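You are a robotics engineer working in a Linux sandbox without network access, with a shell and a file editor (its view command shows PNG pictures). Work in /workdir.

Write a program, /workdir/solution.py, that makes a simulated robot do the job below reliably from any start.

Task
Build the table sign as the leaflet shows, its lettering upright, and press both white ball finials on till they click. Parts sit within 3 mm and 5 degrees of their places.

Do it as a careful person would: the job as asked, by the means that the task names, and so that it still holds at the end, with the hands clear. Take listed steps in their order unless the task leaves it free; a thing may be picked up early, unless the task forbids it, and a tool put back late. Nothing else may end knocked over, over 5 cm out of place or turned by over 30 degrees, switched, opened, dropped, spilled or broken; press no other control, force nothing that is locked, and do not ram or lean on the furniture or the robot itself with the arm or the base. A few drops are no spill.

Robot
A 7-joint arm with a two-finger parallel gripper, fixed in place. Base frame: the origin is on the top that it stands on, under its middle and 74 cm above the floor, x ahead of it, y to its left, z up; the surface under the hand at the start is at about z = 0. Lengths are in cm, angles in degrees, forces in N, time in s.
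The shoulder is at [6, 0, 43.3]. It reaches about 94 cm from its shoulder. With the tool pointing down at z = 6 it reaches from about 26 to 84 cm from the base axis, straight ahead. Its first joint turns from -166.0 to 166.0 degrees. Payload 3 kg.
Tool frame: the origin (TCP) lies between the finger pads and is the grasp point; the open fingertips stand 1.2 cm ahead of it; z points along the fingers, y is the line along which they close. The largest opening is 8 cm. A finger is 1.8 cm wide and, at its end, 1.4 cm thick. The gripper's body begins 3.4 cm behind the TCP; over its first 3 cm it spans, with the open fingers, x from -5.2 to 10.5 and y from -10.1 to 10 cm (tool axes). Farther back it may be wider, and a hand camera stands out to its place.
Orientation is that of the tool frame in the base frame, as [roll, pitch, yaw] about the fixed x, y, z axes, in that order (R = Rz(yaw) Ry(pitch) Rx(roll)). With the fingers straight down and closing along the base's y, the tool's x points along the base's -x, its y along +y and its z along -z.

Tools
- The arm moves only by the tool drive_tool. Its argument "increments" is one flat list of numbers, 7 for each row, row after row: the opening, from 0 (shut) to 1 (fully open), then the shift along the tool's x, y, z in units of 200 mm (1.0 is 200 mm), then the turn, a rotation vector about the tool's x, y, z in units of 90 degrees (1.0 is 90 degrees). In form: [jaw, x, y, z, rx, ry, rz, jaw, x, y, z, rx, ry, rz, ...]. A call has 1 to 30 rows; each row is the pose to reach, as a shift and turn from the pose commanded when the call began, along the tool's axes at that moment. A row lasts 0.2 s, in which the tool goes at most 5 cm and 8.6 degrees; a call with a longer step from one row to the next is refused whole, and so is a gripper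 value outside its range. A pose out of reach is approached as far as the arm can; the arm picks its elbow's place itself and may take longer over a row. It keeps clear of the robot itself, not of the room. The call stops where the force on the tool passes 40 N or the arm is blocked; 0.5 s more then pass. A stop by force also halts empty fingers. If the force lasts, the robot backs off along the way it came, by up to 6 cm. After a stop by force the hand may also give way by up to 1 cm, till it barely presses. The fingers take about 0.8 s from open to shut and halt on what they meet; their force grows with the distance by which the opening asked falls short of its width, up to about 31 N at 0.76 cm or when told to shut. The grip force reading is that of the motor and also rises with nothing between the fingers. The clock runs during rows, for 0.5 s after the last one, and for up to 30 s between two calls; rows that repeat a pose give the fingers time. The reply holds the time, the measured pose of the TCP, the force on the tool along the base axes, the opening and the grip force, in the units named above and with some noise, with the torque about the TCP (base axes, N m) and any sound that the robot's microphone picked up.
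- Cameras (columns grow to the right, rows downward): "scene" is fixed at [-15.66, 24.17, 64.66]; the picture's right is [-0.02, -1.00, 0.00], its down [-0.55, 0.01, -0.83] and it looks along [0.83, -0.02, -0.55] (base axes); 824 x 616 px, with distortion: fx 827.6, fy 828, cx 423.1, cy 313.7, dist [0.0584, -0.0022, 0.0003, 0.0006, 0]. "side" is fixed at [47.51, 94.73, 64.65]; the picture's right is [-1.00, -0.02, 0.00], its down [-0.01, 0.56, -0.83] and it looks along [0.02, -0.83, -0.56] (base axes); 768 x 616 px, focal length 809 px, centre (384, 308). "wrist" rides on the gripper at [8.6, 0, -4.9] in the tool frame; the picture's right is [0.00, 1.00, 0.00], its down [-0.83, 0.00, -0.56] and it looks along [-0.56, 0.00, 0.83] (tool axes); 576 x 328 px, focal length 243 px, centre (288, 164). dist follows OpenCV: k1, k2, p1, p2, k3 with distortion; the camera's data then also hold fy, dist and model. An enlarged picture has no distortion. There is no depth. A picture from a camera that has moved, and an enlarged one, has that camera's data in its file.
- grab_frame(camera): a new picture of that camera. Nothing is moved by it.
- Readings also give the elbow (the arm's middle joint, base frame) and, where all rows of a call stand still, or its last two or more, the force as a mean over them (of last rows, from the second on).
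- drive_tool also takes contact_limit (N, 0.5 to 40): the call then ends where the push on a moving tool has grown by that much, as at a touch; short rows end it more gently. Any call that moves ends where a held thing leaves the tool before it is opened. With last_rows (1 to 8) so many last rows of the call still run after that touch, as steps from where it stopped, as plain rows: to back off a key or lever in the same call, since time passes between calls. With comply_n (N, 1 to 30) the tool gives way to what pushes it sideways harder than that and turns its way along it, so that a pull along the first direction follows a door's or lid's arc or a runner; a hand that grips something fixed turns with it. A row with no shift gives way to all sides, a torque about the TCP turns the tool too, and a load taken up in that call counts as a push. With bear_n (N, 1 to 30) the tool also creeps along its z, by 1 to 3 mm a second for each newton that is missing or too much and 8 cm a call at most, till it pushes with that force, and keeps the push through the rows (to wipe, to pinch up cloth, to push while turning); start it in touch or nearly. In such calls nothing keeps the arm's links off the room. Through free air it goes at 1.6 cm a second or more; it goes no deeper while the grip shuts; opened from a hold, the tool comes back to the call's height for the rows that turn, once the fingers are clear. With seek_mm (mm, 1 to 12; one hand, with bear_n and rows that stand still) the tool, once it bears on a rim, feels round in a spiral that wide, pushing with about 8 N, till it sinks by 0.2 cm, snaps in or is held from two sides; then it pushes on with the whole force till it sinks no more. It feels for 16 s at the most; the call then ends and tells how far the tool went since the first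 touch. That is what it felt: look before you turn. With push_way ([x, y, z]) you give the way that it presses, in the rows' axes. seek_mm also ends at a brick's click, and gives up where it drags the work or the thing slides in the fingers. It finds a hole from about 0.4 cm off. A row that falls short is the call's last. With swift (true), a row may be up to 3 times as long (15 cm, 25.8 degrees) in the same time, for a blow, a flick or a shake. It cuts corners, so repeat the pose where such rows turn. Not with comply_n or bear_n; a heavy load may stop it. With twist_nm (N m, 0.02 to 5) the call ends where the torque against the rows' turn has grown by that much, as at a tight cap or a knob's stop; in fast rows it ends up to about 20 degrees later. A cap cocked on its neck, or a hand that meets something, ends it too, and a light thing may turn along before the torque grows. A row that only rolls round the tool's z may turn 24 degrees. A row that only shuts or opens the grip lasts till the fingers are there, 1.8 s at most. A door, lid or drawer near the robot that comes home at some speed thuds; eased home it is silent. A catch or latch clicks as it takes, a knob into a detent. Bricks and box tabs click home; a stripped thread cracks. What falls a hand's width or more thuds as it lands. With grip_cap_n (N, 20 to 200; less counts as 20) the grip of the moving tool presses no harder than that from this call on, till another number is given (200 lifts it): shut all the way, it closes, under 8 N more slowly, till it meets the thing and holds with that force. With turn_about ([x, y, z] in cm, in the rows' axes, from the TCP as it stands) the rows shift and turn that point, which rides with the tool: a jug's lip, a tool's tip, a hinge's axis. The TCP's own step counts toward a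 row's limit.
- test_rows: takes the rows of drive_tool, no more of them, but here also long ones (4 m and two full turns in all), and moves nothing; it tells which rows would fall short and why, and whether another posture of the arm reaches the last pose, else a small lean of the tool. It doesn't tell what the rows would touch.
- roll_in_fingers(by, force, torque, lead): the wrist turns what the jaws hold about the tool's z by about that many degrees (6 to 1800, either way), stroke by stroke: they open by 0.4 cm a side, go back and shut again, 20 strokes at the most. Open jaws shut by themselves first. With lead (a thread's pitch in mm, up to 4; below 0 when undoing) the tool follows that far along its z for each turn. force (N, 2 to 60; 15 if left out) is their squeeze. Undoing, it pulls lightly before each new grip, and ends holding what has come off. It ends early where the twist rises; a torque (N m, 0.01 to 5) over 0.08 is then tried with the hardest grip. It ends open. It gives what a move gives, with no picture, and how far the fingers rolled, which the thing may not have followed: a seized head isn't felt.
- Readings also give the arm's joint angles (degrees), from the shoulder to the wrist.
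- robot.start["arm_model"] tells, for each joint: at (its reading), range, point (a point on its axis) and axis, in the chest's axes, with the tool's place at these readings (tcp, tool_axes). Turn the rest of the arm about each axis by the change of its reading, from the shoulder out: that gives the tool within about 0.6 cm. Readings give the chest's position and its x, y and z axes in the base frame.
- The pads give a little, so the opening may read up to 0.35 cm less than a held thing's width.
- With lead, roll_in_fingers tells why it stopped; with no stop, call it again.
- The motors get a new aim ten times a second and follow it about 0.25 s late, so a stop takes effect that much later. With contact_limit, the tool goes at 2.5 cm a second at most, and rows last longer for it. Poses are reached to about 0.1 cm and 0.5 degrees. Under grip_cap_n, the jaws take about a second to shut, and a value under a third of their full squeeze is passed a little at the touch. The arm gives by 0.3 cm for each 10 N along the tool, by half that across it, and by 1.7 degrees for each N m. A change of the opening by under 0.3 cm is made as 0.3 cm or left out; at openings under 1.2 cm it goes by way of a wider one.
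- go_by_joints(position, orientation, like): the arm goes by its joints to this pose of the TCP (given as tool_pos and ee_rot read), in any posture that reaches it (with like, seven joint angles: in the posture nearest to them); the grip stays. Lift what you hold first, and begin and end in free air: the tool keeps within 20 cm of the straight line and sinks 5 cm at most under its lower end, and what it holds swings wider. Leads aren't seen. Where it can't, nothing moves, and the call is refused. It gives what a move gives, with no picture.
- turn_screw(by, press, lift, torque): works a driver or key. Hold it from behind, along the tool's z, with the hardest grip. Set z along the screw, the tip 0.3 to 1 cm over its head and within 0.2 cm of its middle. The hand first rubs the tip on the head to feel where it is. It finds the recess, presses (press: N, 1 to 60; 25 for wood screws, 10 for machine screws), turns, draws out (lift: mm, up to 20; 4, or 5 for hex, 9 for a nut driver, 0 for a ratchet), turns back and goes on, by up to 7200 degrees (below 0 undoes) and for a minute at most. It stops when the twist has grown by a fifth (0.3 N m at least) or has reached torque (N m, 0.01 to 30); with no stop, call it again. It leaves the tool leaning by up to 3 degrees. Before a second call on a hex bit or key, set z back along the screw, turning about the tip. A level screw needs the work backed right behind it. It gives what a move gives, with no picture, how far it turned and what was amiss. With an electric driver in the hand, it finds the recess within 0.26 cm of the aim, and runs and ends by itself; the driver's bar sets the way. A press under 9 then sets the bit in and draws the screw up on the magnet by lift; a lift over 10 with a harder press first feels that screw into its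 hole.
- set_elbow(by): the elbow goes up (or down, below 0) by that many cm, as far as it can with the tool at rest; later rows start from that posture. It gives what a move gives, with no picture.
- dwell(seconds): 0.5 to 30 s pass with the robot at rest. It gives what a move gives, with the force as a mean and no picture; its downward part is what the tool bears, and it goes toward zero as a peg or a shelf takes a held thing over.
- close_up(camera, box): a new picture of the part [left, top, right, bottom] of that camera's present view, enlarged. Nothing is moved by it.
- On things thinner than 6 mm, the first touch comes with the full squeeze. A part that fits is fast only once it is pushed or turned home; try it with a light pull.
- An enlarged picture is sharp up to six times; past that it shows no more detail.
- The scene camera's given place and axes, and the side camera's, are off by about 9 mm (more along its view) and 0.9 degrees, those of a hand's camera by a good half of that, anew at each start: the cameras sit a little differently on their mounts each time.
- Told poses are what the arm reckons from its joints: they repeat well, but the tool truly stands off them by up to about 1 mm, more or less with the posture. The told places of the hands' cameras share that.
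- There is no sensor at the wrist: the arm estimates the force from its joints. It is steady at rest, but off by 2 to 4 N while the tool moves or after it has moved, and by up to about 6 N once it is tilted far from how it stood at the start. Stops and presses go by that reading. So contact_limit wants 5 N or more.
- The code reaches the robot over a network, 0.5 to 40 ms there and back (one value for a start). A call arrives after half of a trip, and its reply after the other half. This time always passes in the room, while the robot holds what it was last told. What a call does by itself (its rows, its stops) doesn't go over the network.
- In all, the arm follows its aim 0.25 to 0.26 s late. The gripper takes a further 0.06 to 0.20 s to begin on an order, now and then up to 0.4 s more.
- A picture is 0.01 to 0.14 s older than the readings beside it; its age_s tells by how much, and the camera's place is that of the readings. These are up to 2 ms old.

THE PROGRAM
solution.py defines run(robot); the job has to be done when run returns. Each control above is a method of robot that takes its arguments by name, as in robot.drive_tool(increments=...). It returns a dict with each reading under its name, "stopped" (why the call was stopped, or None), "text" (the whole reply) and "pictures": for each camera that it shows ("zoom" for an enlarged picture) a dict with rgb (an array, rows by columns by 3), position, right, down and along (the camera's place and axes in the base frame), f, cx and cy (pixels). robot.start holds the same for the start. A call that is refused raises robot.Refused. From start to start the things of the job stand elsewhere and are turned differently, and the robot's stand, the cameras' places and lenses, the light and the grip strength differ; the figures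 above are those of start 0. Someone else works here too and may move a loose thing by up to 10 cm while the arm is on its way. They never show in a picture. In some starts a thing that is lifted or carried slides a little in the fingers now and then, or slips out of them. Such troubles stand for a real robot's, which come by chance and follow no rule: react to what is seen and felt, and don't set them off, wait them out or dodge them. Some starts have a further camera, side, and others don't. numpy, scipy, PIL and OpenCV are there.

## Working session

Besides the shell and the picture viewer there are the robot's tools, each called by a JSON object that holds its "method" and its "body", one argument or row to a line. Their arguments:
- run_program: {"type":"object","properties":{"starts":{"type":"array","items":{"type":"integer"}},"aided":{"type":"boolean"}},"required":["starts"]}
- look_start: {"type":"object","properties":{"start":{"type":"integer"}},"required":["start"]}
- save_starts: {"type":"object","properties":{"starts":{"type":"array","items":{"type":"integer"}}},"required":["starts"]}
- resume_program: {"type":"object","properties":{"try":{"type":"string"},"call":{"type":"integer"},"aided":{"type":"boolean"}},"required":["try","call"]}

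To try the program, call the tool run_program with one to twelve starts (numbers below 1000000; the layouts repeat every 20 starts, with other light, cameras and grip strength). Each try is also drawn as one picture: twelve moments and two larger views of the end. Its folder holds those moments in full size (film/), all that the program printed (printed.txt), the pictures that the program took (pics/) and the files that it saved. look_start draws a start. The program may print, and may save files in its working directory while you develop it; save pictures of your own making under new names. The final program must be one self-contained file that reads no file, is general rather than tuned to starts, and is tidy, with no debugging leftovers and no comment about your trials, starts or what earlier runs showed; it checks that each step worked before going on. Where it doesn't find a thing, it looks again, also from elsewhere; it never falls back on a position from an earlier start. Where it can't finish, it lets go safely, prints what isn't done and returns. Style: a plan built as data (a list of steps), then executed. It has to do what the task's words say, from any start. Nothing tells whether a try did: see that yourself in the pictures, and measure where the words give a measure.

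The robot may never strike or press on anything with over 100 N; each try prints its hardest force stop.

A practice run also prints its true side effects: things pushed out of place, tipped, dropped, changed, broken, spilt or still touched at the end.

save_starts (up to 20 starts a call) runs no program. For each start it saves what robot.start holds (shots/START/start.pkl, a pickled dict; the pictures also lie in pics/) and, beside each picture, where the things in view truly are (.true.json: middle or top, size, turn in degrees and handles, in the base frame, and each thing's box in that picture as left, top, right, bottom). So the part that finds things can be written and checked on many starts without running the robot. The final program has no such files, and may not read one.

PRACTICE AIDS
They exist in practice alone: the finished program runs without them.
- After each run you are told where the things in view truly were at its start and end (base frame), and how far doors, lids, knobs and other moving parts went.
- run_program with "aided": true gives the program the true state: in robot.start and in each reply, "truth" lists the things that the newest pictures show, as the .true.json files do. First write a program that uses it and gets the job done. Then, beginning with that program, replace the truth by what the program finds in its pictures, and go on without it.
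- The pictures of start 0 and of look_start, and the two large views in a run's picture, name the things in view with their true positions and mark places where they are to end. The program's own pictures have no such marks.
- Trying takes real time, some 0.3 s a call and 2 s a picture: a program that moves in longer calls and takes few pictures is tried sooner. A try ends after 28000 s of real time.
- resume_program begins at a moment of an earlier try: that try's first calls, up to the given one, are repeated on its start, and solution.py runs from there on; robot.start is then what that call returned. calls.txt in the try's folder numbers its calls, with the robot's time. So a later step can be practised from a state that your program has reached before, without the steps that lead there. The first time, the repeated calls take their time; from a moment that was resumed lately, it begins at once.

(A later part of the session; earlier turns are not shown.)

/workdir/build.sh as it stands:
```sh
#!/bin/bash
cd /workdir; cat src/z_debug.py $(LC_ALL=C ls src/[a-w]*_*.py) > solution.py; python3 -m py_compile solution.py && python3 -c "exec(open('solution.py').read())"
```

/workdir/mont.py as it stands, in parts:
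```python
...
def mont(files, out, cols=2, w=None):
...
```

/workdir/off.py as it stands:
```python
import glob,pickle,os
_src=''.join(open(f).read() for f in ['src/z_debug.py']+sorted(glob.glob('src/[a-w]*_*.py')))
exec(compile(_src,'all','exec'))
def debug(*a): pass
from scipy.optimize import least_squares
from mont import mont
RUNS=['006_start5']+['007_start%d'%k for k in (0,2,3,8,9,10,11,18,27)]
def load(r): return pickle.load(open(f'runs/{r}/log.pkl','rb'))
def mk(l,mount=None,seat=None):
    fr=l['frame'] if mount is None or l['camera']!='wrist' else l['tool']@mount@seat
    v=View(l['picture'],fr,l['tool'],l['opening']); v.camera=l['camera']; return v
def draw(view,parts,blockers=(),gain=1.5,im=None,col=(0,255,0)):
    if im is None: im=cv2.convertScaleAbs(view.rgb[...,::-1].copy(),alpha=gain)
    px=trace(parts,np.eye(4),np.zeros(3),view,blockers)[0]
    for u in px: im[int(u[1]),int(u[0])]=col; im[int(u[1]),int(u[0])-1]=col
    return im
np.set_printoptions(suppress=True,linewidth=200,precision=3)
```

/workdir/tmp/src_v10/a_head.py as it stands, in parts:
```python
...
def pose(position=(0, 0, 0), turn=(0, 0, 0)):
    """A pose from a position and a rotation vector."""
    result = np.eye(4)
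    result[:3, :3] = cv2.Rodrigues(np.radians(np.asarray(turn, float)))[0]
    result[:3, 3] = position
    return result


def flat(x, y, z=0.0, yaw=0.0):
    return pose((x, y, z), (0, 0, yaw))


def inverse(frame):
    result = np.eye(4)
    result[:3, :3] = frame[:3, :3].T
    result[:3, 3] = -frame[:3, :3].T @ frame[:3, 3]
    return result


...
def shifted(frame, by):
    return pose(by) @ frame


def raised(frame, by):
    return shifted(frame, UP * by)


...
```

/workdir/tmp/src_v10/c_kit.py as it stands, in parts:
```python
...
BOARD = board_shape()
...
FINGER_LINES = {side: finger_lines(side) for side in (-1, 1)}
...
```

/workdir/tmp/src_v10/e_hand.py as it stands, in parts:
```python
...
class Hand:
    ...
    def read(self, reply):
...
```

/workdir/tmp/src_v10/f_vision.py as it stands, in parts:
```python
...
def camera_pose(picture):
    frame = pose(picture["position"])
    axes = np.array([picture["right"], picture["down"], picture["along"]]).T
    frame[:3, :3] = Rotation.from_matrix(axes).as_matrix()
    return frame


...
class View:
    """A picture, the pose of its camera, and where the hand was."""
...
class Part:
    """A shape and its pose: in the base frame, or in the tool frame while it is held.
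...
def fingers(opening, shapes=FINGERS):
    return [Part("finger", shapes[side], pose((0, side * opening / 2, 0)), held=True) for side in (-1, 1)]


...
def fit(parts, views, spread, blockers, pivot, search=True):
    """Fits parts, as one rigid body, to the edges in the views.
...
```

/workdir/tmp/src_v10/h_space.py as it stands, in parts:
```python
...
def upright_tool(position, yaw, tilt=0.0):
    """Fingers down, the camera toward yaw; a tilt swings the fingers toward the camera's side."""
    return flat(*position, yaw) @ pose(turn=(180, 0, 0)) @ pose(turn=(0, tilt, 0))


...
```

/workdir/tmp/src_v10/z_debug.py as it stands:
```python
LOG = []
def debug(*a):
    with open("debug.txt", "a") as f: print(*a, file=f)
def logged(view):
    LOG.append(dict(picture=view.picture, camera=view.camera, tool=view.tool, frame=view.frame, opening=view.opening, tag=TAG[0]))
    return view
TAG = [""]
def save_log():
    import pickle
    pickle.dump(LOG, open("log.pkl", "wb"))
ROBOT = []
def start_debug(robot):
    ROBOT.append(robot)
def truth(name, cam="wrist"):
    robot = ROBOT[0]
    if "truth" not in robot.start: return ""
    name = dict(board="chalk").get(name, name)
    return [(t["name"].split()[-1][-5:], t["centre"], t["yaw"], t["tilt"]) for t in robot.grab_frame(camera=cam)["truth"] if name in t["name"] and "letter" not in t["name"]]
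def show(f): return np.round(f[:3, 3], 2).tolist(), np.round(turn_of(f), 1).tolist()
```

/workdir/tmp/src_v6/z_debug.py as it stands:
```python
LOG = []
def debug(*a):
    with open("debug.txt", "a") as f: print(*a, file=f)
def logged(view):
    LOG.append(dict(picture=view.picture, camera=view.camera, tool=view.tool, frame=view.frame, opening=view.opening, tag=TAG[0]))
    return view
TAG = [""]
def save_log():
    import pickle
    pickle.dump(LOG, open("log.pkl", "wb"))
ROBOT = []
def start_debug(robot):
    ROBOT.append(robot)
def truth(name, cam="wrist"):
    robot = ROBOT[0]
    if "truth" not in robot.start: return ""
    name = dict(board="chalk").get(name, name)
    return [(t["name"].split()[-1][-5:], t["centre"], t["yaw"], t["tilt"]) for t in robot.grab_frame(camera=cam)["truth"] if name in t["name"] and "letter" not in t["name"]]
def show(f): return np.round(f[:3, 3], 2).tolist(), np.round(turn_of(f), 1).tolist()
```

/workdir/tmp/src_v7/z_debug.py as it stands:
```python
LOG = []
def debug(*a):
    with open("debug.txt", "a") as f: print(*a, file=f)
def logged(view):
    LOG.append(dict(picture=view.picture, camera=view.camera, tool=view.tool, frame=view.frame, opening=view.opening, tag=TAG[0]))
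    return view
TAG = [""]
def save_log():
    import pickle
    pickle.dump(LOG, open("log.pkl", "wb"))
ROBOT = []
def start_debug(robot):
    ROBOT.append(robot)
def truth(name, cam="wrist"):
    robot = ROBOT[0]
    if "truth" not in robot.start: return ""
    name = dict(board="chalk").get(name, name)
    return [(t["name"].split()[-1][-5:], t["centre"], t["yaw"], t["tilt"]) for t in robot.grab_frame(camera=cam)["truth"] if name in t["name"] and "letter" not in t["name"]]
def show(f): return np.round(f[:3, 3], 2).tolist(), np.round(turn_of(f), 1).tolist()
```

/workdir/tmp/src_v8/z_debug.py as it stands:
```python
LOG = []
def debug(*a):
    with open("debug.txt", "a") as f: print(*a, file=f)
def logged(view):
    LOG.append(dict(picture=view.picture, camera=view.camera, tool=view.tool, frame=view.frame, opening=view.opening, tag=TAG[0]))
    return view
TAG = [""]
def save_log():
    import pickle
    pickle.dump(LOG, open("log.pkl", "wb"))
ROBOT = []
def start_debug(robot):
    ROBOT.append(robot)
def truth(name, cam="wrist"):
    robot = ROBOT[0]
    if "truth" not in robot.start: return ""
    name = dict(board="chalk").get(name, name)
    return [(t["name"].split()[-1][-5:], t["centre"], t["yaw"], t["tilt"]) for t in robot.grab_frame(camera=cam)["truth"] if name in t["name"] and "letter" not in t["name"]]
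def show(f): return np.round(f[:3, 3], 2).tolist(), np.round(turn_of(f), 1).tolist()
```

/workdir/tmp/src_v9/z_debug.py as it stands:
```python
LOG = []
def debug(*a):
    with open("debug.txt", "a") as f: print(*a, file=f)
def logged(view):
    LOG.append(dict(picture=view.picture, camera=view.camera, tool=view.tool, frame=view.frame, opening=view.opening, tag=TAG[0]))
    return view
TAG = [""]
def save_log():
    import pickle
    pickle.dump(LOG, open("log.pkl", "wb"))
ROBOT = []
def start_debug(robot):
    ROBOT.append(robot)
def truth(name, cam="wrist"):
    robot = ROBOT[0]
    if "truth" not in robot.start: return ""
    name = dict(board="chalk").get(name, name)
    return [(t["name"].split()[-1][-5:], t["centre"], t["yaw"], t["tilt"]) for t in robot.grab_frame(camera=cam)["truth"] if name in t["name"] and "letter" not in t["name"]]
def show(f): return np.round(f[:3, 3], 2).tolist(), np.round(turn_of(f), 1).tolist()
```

View /workdir/runs/053_start602/film.png

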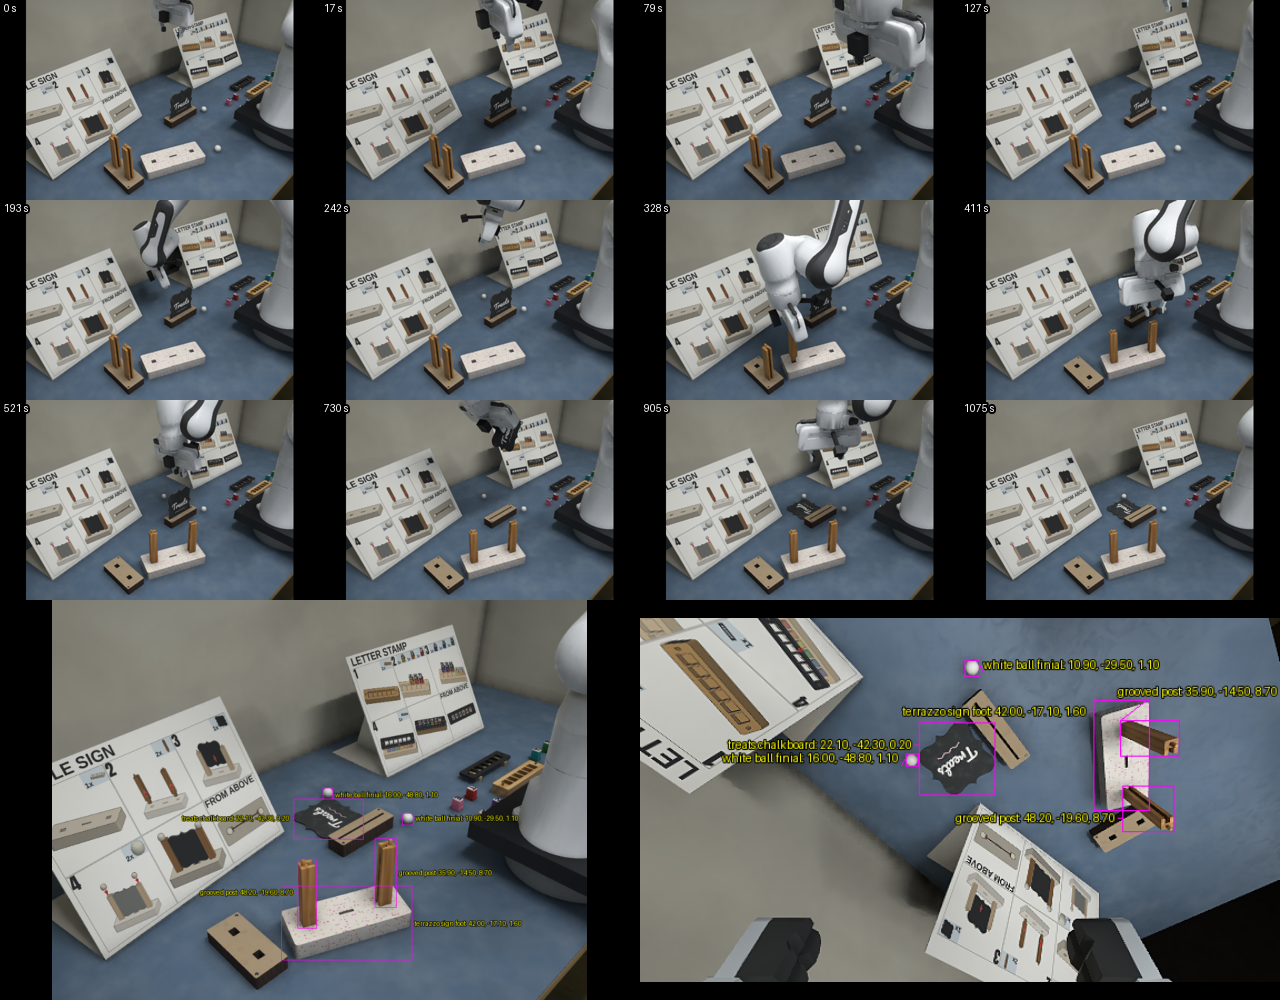

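```bash
cd /workdir && ls runs/053_start602 runs/053_start602/pics | head -20; ls runs/053_start602/pics | wc -l; wc -l runs/053_start602/calls.txt; sed -n 1,5p runs/053_start602/calls.txt; cat tmp/cam.py; cat res.py; cat mont.py
```

```text
runs/053_start602:
calls.txt
film
film.png
pics
printed.txt
solution.py

runs/053_start602/pics:
000_scene.json
000_scene.png
000_side.json
000_side.png
000_wrist.json
000_wrist.png
001_scene.json
001_scene.png
015_wrist.json
015_wrist.png
017_zoom.json
296
629 runs/053_start602/calls.txt
1 0.1 s grab_frame
2 2.7 s drive_tool
3 3.6 s drive_tool
4 4.5 s drive_tool
5 5.5 s dwell
import sys,glob,json,os
d,a,b=sys.argv[1],int(sys.argv[2]),int(sys.argv[3])
calls={int(l.split()[0]):l.split()[1] for l in open(f'runs/{d}/calls.txt') if l[0].isdigit()}
for f in sorted(glob.glob(f'runs/{d}/pics/*.json'),key=lambda f:int(os.path.basename(f).split('_')[0])):
    n=int(os.path.basename(f).split('_')[0])
    if a<=n<=b:
        j=json.load(open(f)); print(os.path.basename(f),calls.get(n),j.get('position'),j.get('along'))
"""res.py RUN tail.py : builds a solution that restores the builder's state of that run"""
import sys,pickle,base64,zlib,os,numpy as np
run=sys.argv[1]
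st=pickle.load(open(f'runs/{run}/state.pkl','rb'))
k=int(run.split('start')[1])
s=pickle.load(open('shots/0/start.pkl','rb'))
st['start']={a:s[a] for a in ('arm_model','chest axes','chest position')}
os.system('./build.sh')
with open('solution.py','a') as f:
    f.write('\nimport pickle,base64\nSTATE=pickle.loads(base64.b64decode(%r))\n'%base64.b64encode(pickle.dumps(st)))
    f.write('''
SH=dict(plinth=PLINTH,mast=MAST,foot=FOOT,rack=RACK,easel=EASEL,post=POST,board=BOARD,finial=BALL,leaflet=LEAFLET)
def restore(robot):
    start_debug(robot)
    robot.start.update(STATE['start'])
    robot.start['pictures']={c:robot.grab_frame(camera=c)['pictures'][c] for c in ('wrist','scene')}
    b=Builder(robot)
    def mkp(n,f,m,h):
        p=Part(n,SH[n],f); p.mounted,p.home=m,h; return p
    b.space.parts=[mkp(*p) for p in STATE['parts']]; b.missing=[mkp(*p) for p in STATE['missing']]
    b.space.sites=list(STATE['sites']); b.eyes.seat=STATE['mount']@STATE['seat']; b.bearing=STATE['bearing']
    b.hand.set_opening(8)
    b.overviews=list(itertools.islice(b.tour(),2))
    return b
''')
    f.write(open(sys.argv[2]).read())
import sys, cv2, numpy as np
def mont(files, out, cols=2, w=None):
    ims=[cv2.imread(f) if isinstance(f,str) else f for f in files]
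    if w: ims=[cv2.resize(i,(w,int(i.shape[0]*w/i.shape[1])),interpolation=cv2.INTER_AREA) for i in ims]
    H=max(i.shape[0] for i in ims); W=max(i.shape[1] for i in ims)
    rows=(len(ims)+cols-1)//cols
    M=np.zeros((rows*H,cols*W,3),np.uint8)
    for k,i in enumerate(ims):
        r,c=divmod(k,cols); M[r*H:r*H+i.shape[0],c*W:c*W+i.shape[1]]=i
        if isinstance(files[k],str):
            cv2.putText(M,files[k].split('/')[-1][:-4],(c*W+4,r*H+14),0,0.45,(0,255,255),1)
    cv2.imwrite(out,M)
if __name__=='__main__':
    mont(sys.argv[4:],sys.argv[1],int(sys.argv[2]),int(sys.argv[3]) or None)
```

```bash
cd /workdir && awk '$2>600 && $2<900 {printf "%s:%s:%s ", $1,$2,substr($4,1,5)}' runs/053_start602/calls.txt; echo; python3 tmp/cam.py 053_start602 395 540
```

```text
368:602.8:drive 369:603.8:dwell 370:604.9:drive 371:605.9:dwell 372:606.6:drive 373:607.6:dwell 374:607.6:close 375:623.6:drive 376:628.3:drive 377:629.3:dwell 378:630.6:go_by 379:631.9:go_by 380:632.9:dwell 381:634.0:drive 382:635.0:dwell 383:635.7:drive 384:636.7:dwell 385:636.8:close 386:639.8:drive 387:642.1:drive 388:643.1:dwell 389:643.8:drive 390:645.5:drive 391:647.1:drive 392:648.1:dwell 393:648.1:close 394:648.1:close 395:648.1:close 396:648.1:close 397:656.9:drive 398:657.9:dwell 399:659.0:drive 400:660.0:dwell 401:660.8:drive 402:661.8:dwell 403:661.8:close 404:661.8:close 405:661.8:close 406:661.8:close 407:665.7:close 408:670.4:drive 409:671.4:dwell 410:671.4:close 411:671.4:close 412:671.4:close 413:671.4:close 414:675.6:close 415:675.7:close 416:675.7:close 417:675.7:close 418:681.8:close 419:681.8:close 420:681.8:close 421:681.8:close 422:685.7:close 423:688.9:drive 424:689.9:dwell 425:691.0:drive 426:692.1:drive 427:693.6:drive 428:695.1:drive 429:696.9:drive 430:698.6:drive 431:700.1:drive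 432:701.6:drive 433:702.9:drive 434:703.6:drive 435:707.9:drive 436:708.9:dwell 437:708.9:close 438:708.9:close 439:708.9:close 440:709.0:close 441:712.6:close 442:712.6:close 443:712.6:close 444:712.6:close 445:718.2:close 446:718.2:close 447:718.3:close 448:718.3:close 449:722.0:close 450:724.6:drive 451:725.4:drive 452:726.1:drive 453:727.1:dwell 454:730.2:drive 455:731.2:dwell 456:732.9:drive 457:733.9:dwell 458:734.6:drive 459:735.6:dwell 460:740.4:drive 461:741.9:drive 462:743.2:drive 463:744.2:dwell 464:746.1:drive 465:750.6:drive 466:751.6:dwell 467:752.8:drive 468:753.8:dwell 469:754.5:drive 470:755.5:dwell 471:755.5:close 472:759.5:drive 473:760.5:dwell 474:761.7:drive 475:762.7:dwell 476:763.4:drive 477:764.4:dwell 478:764.4:close 479:769.7:drive 480:770.7:dwell 481:772.1:go_by 482:773.4:go_by 483:774.6:go_by 484:775.6:dwell 485:776.8:drive 486:777.8:dwell 487:778.5:drive 488:779.5:dwell 489:779.5:close 490:802.3:drive 491:804.9:drive 492:805.9:dwell 493:807.0:drive 494:808.0:dwell 495:808.7:drive 496:809.7:dwell 497:809.7:grab_ 498:815.4:drive 499:818.0:drive 500:819.0:dwell 501:820.1:drive 502:821.1:dwell 503:821.8:drive 504:822.8:dwell 505:822.8:grab_ 506:826.8:drive 507:827.8:dwell 508:829.0:drive 509:830.0:dwell 510:830.7:drive 511:831.7:dwell 512:831.7:grab_ 513:846.0:drive 514:847.0:dwell 515:848.1:drive 516:849.1:dwell 517:849.8:drive 518:850.8:dwell 519:850.8:close 520:855.5:drive 521:856.5:dwell 522:857.6:drive 523:858.6:dwell 524:859.3:drive 525:860.3:dwell 526:860.3:close 527:864.4:drive 528:865.4:dwell 529:866.5:drive 530:867.5:dwell 531:868.2:drive 532:869.2:dwell 533:869.2:close 
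401_zoom.json 660.8 [39.68, -18.34, 35.15] [-0.5007, -0.4135, -0.7604]
409_zoom.json 671.4 [33.79, -52.57, 35.19] [-0.3245, 0.5598, -0.7625]
421_zoom.json 681.8 [15.38, -33.64, 23.94] [0.4061, 0.0632, -0.9117]
429_zoom.json 696.9 [14.62, -33.67, 22.86] [0.4102, 0.0577, -0.9102]
430_zoom.json 698.6 [14.62, -33.67, 22.86] [0.4102, 0.0577, -0.9102]
431_zoom.json 700.1 [14.62, -33.67, 22.86] [0.4102, 0.0577, -0.9102]
432_zoom.json 701.6 [14.62, -33.67, 22.86] [0.4102, 0.0577, -0.9102]
440_zoom.json 709.0 [34.14, -13.74, 38.13] [0.377, -0.1332, -0.9166]
441_zoom.json 712.6 [34.14, -13.74, 38.13] [0.377, -0.1332, -0.9166]
442_zoom.json 712.6 [34.14, -13.74, 38.13] [0.377, -0.1332, -0.9166]
443_zoom.json 712.6 [34.14, -13.74, 38.13] [0.377, -0.1332, -0.9166]
444_zoom.json 712.6 [34.14, -13.74, 38.12] [0.377, -0.1332, -0.9166]
447_zoom.json 718.3 [34.1, -14.2, 33.63] [0.3535, -0.1227, -0.9274]
448_zoom.json 718.3 [34.1, -14.2, 33.63] [0.3535, -0.1227, -0.9274]
449_zoom.json 722.0 [34.1, -14.2, 33.63] [0.3535, -0.1227, -0.9274]
450_zoom.json 724.6 [34.1, -14.2, 33.63] [0.3535, -0.1227, -0.9274]
451_zoom.json 725.4 [34.1, -14.2, 33.63] [0.3535, -0.1227, -0.9274]
452_zoom.json 726.1 [34.1, -14.2, 33.63] [0.3535, -0.1227, -0.9274]
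453_zoom.json 727.1 [34.1, -14.2, 33.63] [0.3535, -0.1227, -0.9274]
454_zoom.json 730.2 [34.1, -14.21, 33.63] [0.3535, -0.1227, -0.9274]
455_zoom.json 731.2 [34.1, -14.2, 33.63] [0.3535, -0.1227, -0.9274]
456_zoom.json 732.9 [34.1, -14.2, 33.63] [0.3535, -0.1227, -0.9274]
457_zoom.json 733.9 [34.1, -14.2, 33.63] [0.3535, -0.1227, -0.9274]
458_zoom.json 734.6 [34.1, -14.2, 33.63] [0.3535, -0.1227, -0.9274]
459_zoom.json 735.6 [34.1, -14.2, 33.63] [0.3535, -0.1227, -0.9274]
475_zoom.json 762.7 [36.02, -15.0, 35.02] [0.1496, -0.0353, -0.9882]
476_zoom.json 763.4 [36.02, -15.0, 35.02] [0.1496, -0.0353, -0.9882]
477_zoom.json 764.4 [36.02, -15.0, 35.02] [0.1496, -0.0353, -0.9882]
478_zoom.json 764.4 [36.02, -15.0, 35.02] [0.1496, -0.0353, -0.9882]
479_zoom.json 769.7 [36.02, -15.0, 35.02] [0.1497, -0.0354, -0.9881]
480_zoom.json 770.7 [36.02, -15.0, 35.02] [0.1497, -0.0354, -0.9881]
481_zoom.json 772.1 [36.02, -15.0, 35.02] [0.1497, -0.0354, -0.9881]
482_zoom.json 773.4 [36.02, -15.0, 35.02] [0.1497, -0.0354, -0.9881]
483_zoom.json 774.6 [36.02, -15.0, 35.02] [0.1497, -0.0354, -0.9881]
484_zoom.json 775.6 [36.02, -15.0, 35.02] [0.1497, -0.0354, -0.9881]
485_zoom.json 776.8 [36.02, -15.0, 35.02] [0.1497, -0.0354, -0.9881]
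486_zoom.json 777.8 [36.02, -15.0, 35.02] [0.1497, -0.0354, -0.9881]
487_zoom.json 778.5 [36.02, -15.0, 35.02] [0.1497, -0.0354, -0.9881]
510_zoom.json 830.7 [26.33, -55.46, 35.09] [-0.1086, 0.6362, -0.7638]
517_zoom.json 849.8 [-0.57, -33.25, 35.17] [0.647, -0.001, -0.7626]
529_zoom.json 866.5 [39.56, -18.29, 35.11] [-0.4985, -0.4159, -0.7606]
537_wrist.json 906.7 [17.81, -59.22, 35.17] [0.115, 0.6351, -0.7638]
```

```bash
cd /workdir && cd runs/053_start602/pics && python3 /workdir/mont.py /workdir/tmp/v.png 4 420 421_zoom.png 429_zoom.png 430_zoom.png 431_zoom.png 440_zoom.png 441_zoom.png 442_zoom.png 444_zoom.png 447_zoom.png 448_zoom.png 449_zoom.png 459_zoom.png 475_zoom.png 476_zoom.png 477_zoom.png 487_zoom.png 510_zoom.png 517_zoom.png 529_zoom.png 537_wrist.png && python3 -c "
import cv2;i=cv2.imread('/workdir/tmp/v.png');cv2.imwrite('/workdir/tmp/v.png',cv2.convertScaleAbs(i,alpha=1.4))"
```

```text
(no output)
```

View /workdir/tmp/v.png

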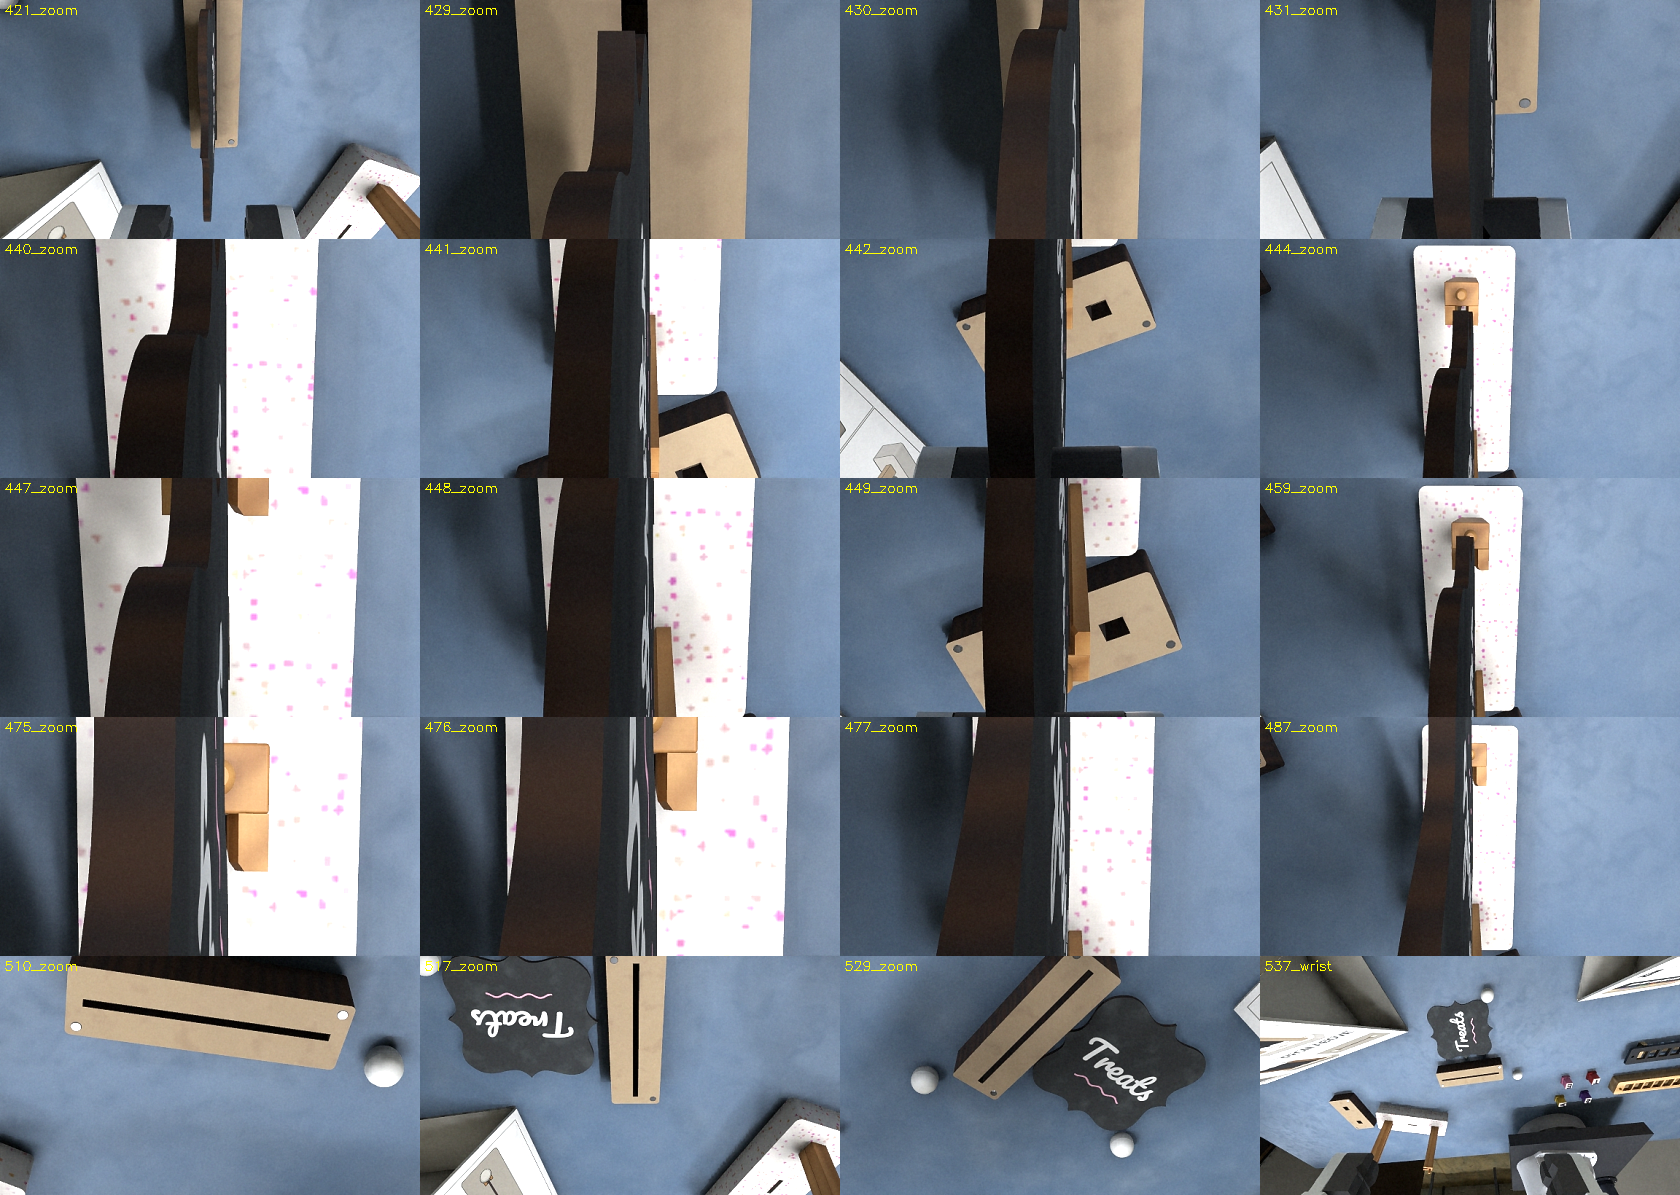

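```bash
cd /workdir && ls runs/053_start602/pics | grep json | head -12; cat runs/053_start602/pics/447_zoom.json; cat > tmp/rep.py <<'EOF'
exec(open('off.py').read())
import json,time
S0=pickle.load(open('shots/0/start.pkl','rb'))
t0=pose(S0['tool_pos']); t0[:3,:3]=Rotation.from_euler('xyz',S0['ee_rot'],degrees=True).as_matrix()
NOM=inverse(t0)@camera_pose(S0['pictures']['wrist'])
def pic(run,n):
    f=glob.glob(f'runs/{run}/pics/{n:03d}_[zw]*.json')[0]; j=json.load(open(f))
    j['rgb']=cv2.imread(f[:-4]+'png')[...,::-1].copy(); return j
def vw(run,n,seat,opening):
    j=pic(run,n); tool=camera_pose(j)@inverse(NOM); return View(j,tool@seat,tool,opening)
def calib(run,ns):
    views=[vw(run,n,NOM,7.99) for n in ns]
    m=fit(fingers(7.99,FINGER_LINES),views,(0.6,0.4,0.6,0.5,0.5,0.5),(),NOM[:3,3]); print('calib',m.quality)
    return inverse(m.change)@NOM
EOF
cat > tmp/r1.py <<'EOF'
exec(open('tmp/rep.py').read())
R='053_start602'; seat=calib(R,(17,18))
easel=flat(22,-32.5,7.2,180)
v=vw(R,429,seat,0.3); fr=inverse(raised(v.tool,-5))@easel
if fr[0,0]<0: pass
print(show(fr))
play=np.array((0.4, 0.03, 0.4, 0.2, 4, 0.3))
fr=shifted(fr,(0,-fr[1,3],0))
b=Part('board',BOARD,fr,True)
ims=[]
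for ns,sp in (((429,430,431,432),1),((440,441,442,443),1),((447,448,449,450),1),((451,452,453,454),2),((455,456,457,458),1),((475,476,477,478),1),((479,480,481,482),2),((483,484,485,486),1)):
    views=[vw(R,n,seat,0.3) for n in ns]
    m=fit([b],views,play*((3,1,3,1,2,1) if sp==2 else 1),fingers(0.3),(0,0,0.4)); b.frame=m.change@b.frame
    print(ns,'q %.2f n %d'%(m.quality,m.count),show(b.frame),'world',show(views[0].tool@b.frame))
    ims+=[draw(v,[b],fingers(0.3)) for v in views]
mont(ims[8:],'tmp/v.png',4,480)
EOF
python3 tmp/r1.py
```

```text
000_scene.json
000_side.json
000_wrist.json
001_scene.json
015_wrist.json
017_zoom.json
018_zoom.json
019_wrist.json
021_zoom.json
022_zoom.json
023_zoom.json
025_zoom.json
{"position": [34.1, -14.2, 33.63], "right": [0.3848, 0.9227, 0.0246], "down": [0.8527, -0.3655, 0.3733], "along": [0.3535, -0.1227, -0.9274], "f": 1376.4, "cx": 341.7, "cy": 361.9, "age_s": 0.031}calib 0.8610044717787377
([-0.51, 0.51, 4.32], [-175.4, 0.3, -15.4])
(429, 430, 431, 432) q 0.31 n 412 ([-1.24, 0.06, 5.14], [-175.3, 1.5, -17.2]) world ([22.57, -32.89, 11.23], [1.9, 0.3, -179.2])
(440, 441, 442, 443) q 0.39 n 348 ([-1.45, 0.05, 5.39], [-174.9, 1.7, -20.5]) world ([41.64, -16.49, 26.11], [-3.1, 4.0, 158.8])
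(447, 448, 449, 450) q 0.45 n 350 ([-1.83, 0.14, 5.77], [-175.2, 0.9, -22.4]) world ([41.6, -16.83, 20.93], [-2.7, 3.2, 158.2])
(451, 452, 453, 454) q 0.52 n 835 ([-1.86, 0.13, 7.23], [-176.4, 1.0, -14.0]) world ([41.34, -16.69, 19.5], [4.8, 1.2, 158.3])
(455, 456, 457, 458) q 0.53 n 345 ([-1.91, 0.14, 7.48], [-176.5, 1.3, -12.8]) world ([41.34, -16.68, 19.25], [5.9, 1.0, 158.5])
(475, 476, 477, 478) q 0.62 n 355 ([-1.96, 0.08, 7.2], [-176.6, 1.4, -12.7]) world ([40.2, -16.2, 19.51], [24.3, -2.8, 158.1])
(479, 480, 481, 482) q 0.63 n 840 ([-3.16, 0.06, 7.85], [-176.3, 1.4, -16.7]) world ([40.95, -16.5, 18.41], [20.7, -2.2, 158.5])
(483, 484, 485, 486) q 0.66 n 352 ([-3.17, 0.06, 7.94], [-176.3, 1.5, -16.5]) world ([40.92, -16.48, 18.32], [20.8, -2.2, 158.6])
```

View /workdir/tmp/v.png

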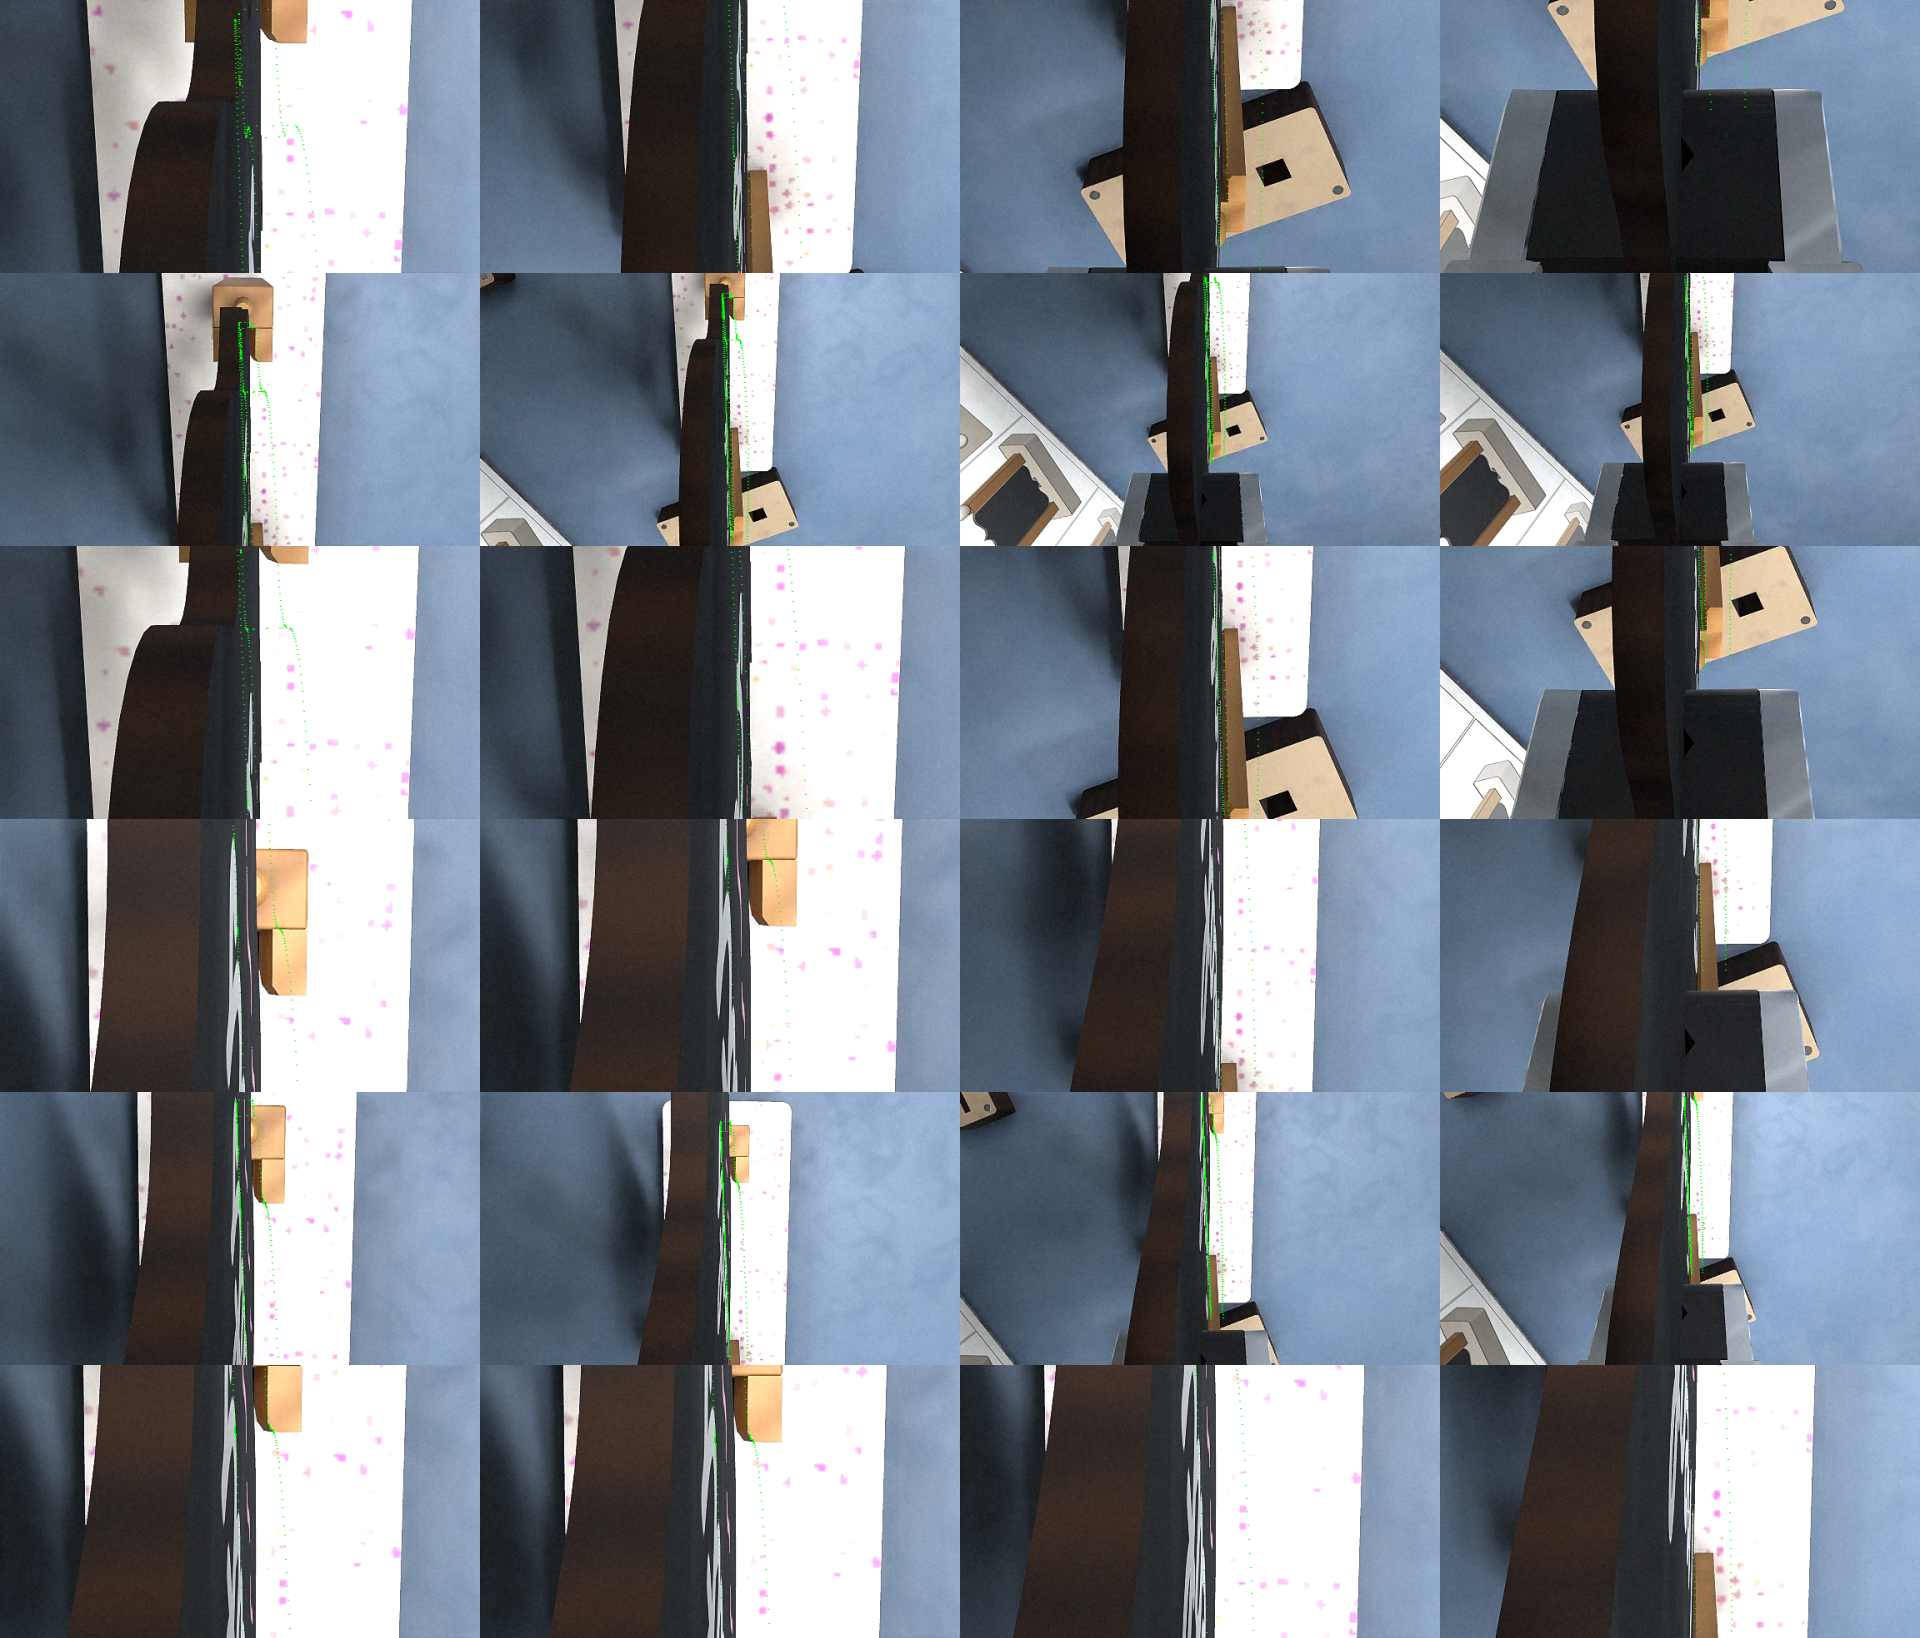

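```bash
cd /workdir && cat > tmp/r1.py <<'EOF'
exec(open('tmp/rep.py').read())
R='053_start602'; seat=calib(R,(17,18))
fr=inverse(upright_tool((0,0,4.3),0,10))
play=np.array((0.4, 0.03, 0.4, 0.2, 4, 0.3))
b=Part('board',BOARD,fr,True)
ims=[]
def desc(f):
    g=inverse(f); return 'tcp on board',g[:3,3].round(2),'angle %.1f'%np.degrees(np.arctan2(g[0,2],-g[2,2])),'roll %.2f %.2f'%tuple(np.degrees(f[[0,2],1]))
print(*desc(fr))
for ns,sp in (((429,430,431,432),1),((440,441,442,443),1),((447,448,449,450),1),((451,452,453,454),2),((455,456,457,458),1),((475,476,477,478),1),((479,480,481,482),2),((483,484,485,486),1)):
    views=[vw(R,n,seat,0.3) for n in ns]
    m=fit([b],views,play*((3,1,3,1,2,1) if sp==2 else 1),fingers(0.3),(0,0,0.4)); b.frame=m.change@b.frame
    print(ns,'q %.2f n %d'%(m.quality,m.count),*desc(b.frame),'world',show(views[0].tool@b.frame))
    ims+=[draw(v,[b],fingers(0.3)) for v in views]
mont(ims[4:12]+ims[16:24],'tmp/v.png',4,400)
EOF
python3 tmp/r1.py
```

```text
calib 0.8610044717787377
tcp on board [ 0.  -0.   4.3] angle 10.0 roll 0.00 -0.00
(429, 430, 431, 432) q 0.73 n 390 tcp on board [ 0.92 -0.01  5.14] angle 17.3 roll 0.78 -1.04 world ([23.81, -33.11, 11.51], [-11.3, -4.1, 178.3])
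(440, 441, 442, 443) q 0.75 n 238 tcp on board [ 0.75 -0.03  5.14] angle 19.3 roll 0.99 -1.18 world ([42.55, -17.11, 26.7], [-11.8, 2.4, 156.3])
(447, 448, 449, 450) q 0.79 n 220 tcp on board [ 0.65 -0.03  5.1 ] angle 20.4 roll 1.03 -1.07 world ([42.21, -17.44, 22.0], [-11.1, 2.1, 156.2])
(451, 452, 453, 454) q 0.81 n 418 tcp on board [ 0.42 -0.07  5.29] angle 23.2 roll 1.32 -0.98 world ([42.24, -17.49, 21.84], [-14.9, 2.9, 155.6])
(455, 456, 457, 458) q 0.82 n 227 tcp on board [ 0.2  -0.09  5.41] angle 25.4 roll 1.57 -0.77 world ([42.24, -17.52, 21.73], [-17.9, 3.3, 155.0])
(475, 476, 477, 478) q 0.60 n 248 tcp on board [ 0.59 -0.08  5.84] angle 28.7 roll 1.47 -0.78 world ([42.14, -17.36, 21.04], [-4.3, 0.8, 157.0])
(479, 480, 481, 482) q 0.70 n 497 tcp on board [-0.62 -0.06 10.52] angle 40.5 roll 1.45 -0.75 world ([43.26, -17.81, 16.52], [-20.5, 4.1, 155.8])
(483, 484, 485, 486) q 0.74 n 278 tcp on board [-0.65 -0.05 10.78] angle 40.2 roll 1.25 -0.85 world ([43.27, -17.79, 16.25], [-20.2, 4.0, 156.1])
```

View /workdir/tmp/v.png

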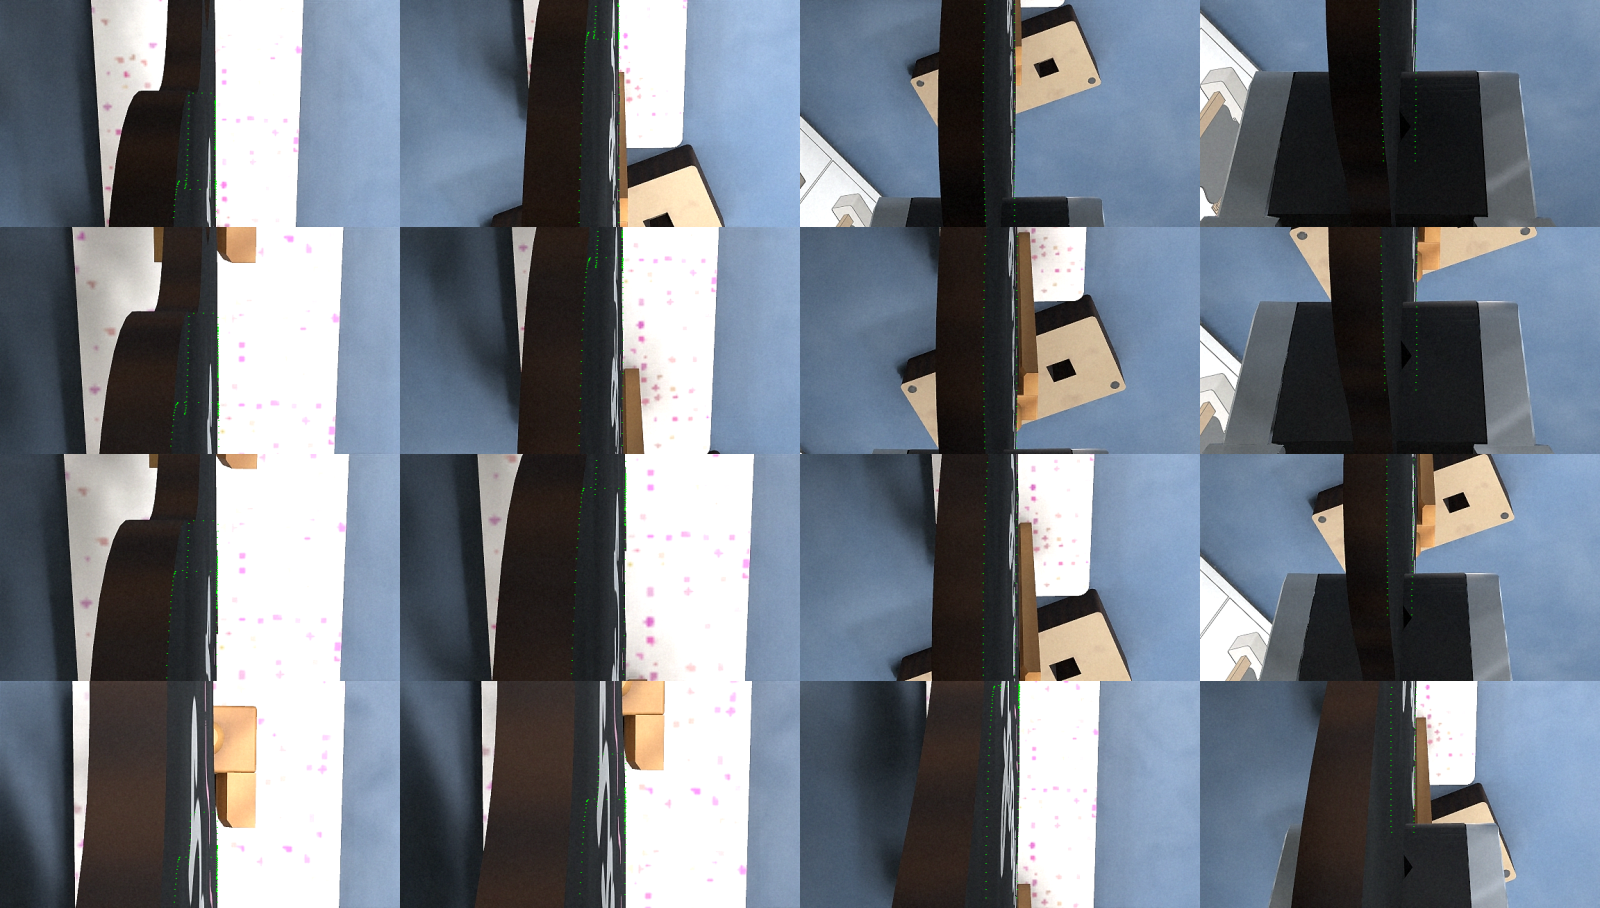

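```bash
cd /workdir && cat > tmp/r2.py <<'EOF'
exec(open('tmp/rep.py').read())
R='053_start602'; seat=calib(R,(17,18))
print(show(inverse(NOM)@seat))
ims=[draw(vw(R,n,seat,7.99),fingers(7.99,FINGER_LINES)) for n in (17,18)]
fr=inverse(upright_tool((0,0,4.3),0,10))
b=Part('board',BOARD,fr,True)
ims+=[draw(vw(R,n,seat,0.3),[b],fingers(0.3)) for n in (429,430,431,432)]
ims[-1]=draw(vw(R,432,seat,0.3),fingers(0.33,FINGER_LINES),im=ims[-1],col=(0,0,255))
mont(ims,'tmp/v.png',3,576)
EOF
python3 tmp/r2.py; grep -h "fit \['board'\] held" runs/04[57]*/debug.txt | awk '{print $5}' | sort -n | awk '{a[NR]=$1} END{for(i=1;i<=10;i++) printf "%s ", a[int(NR*i/10)]; print a[1], NR}'; grep -h 'mount q' runs/04[57]*/debug.txt | awk '{printf "%.2f ", $3}'
```

```text
calib 0.8610044717787377
([0.35, -0.56, 1.09], [0.0, -0.2, 0.1])
0.81 0.86 0.87 0.88 0.89 0.90 0.91 0.92 0.93 0.96 0.52 76
0.99 0.97 0.95 0.96 0.98 0.97 0.86 0.98 0.95 0.98 0.96 0.97 0.95 0.96 0.96 0.99 0.98 0.96 0.95 0.97 0.97 0.95 0.98 0.98 
```

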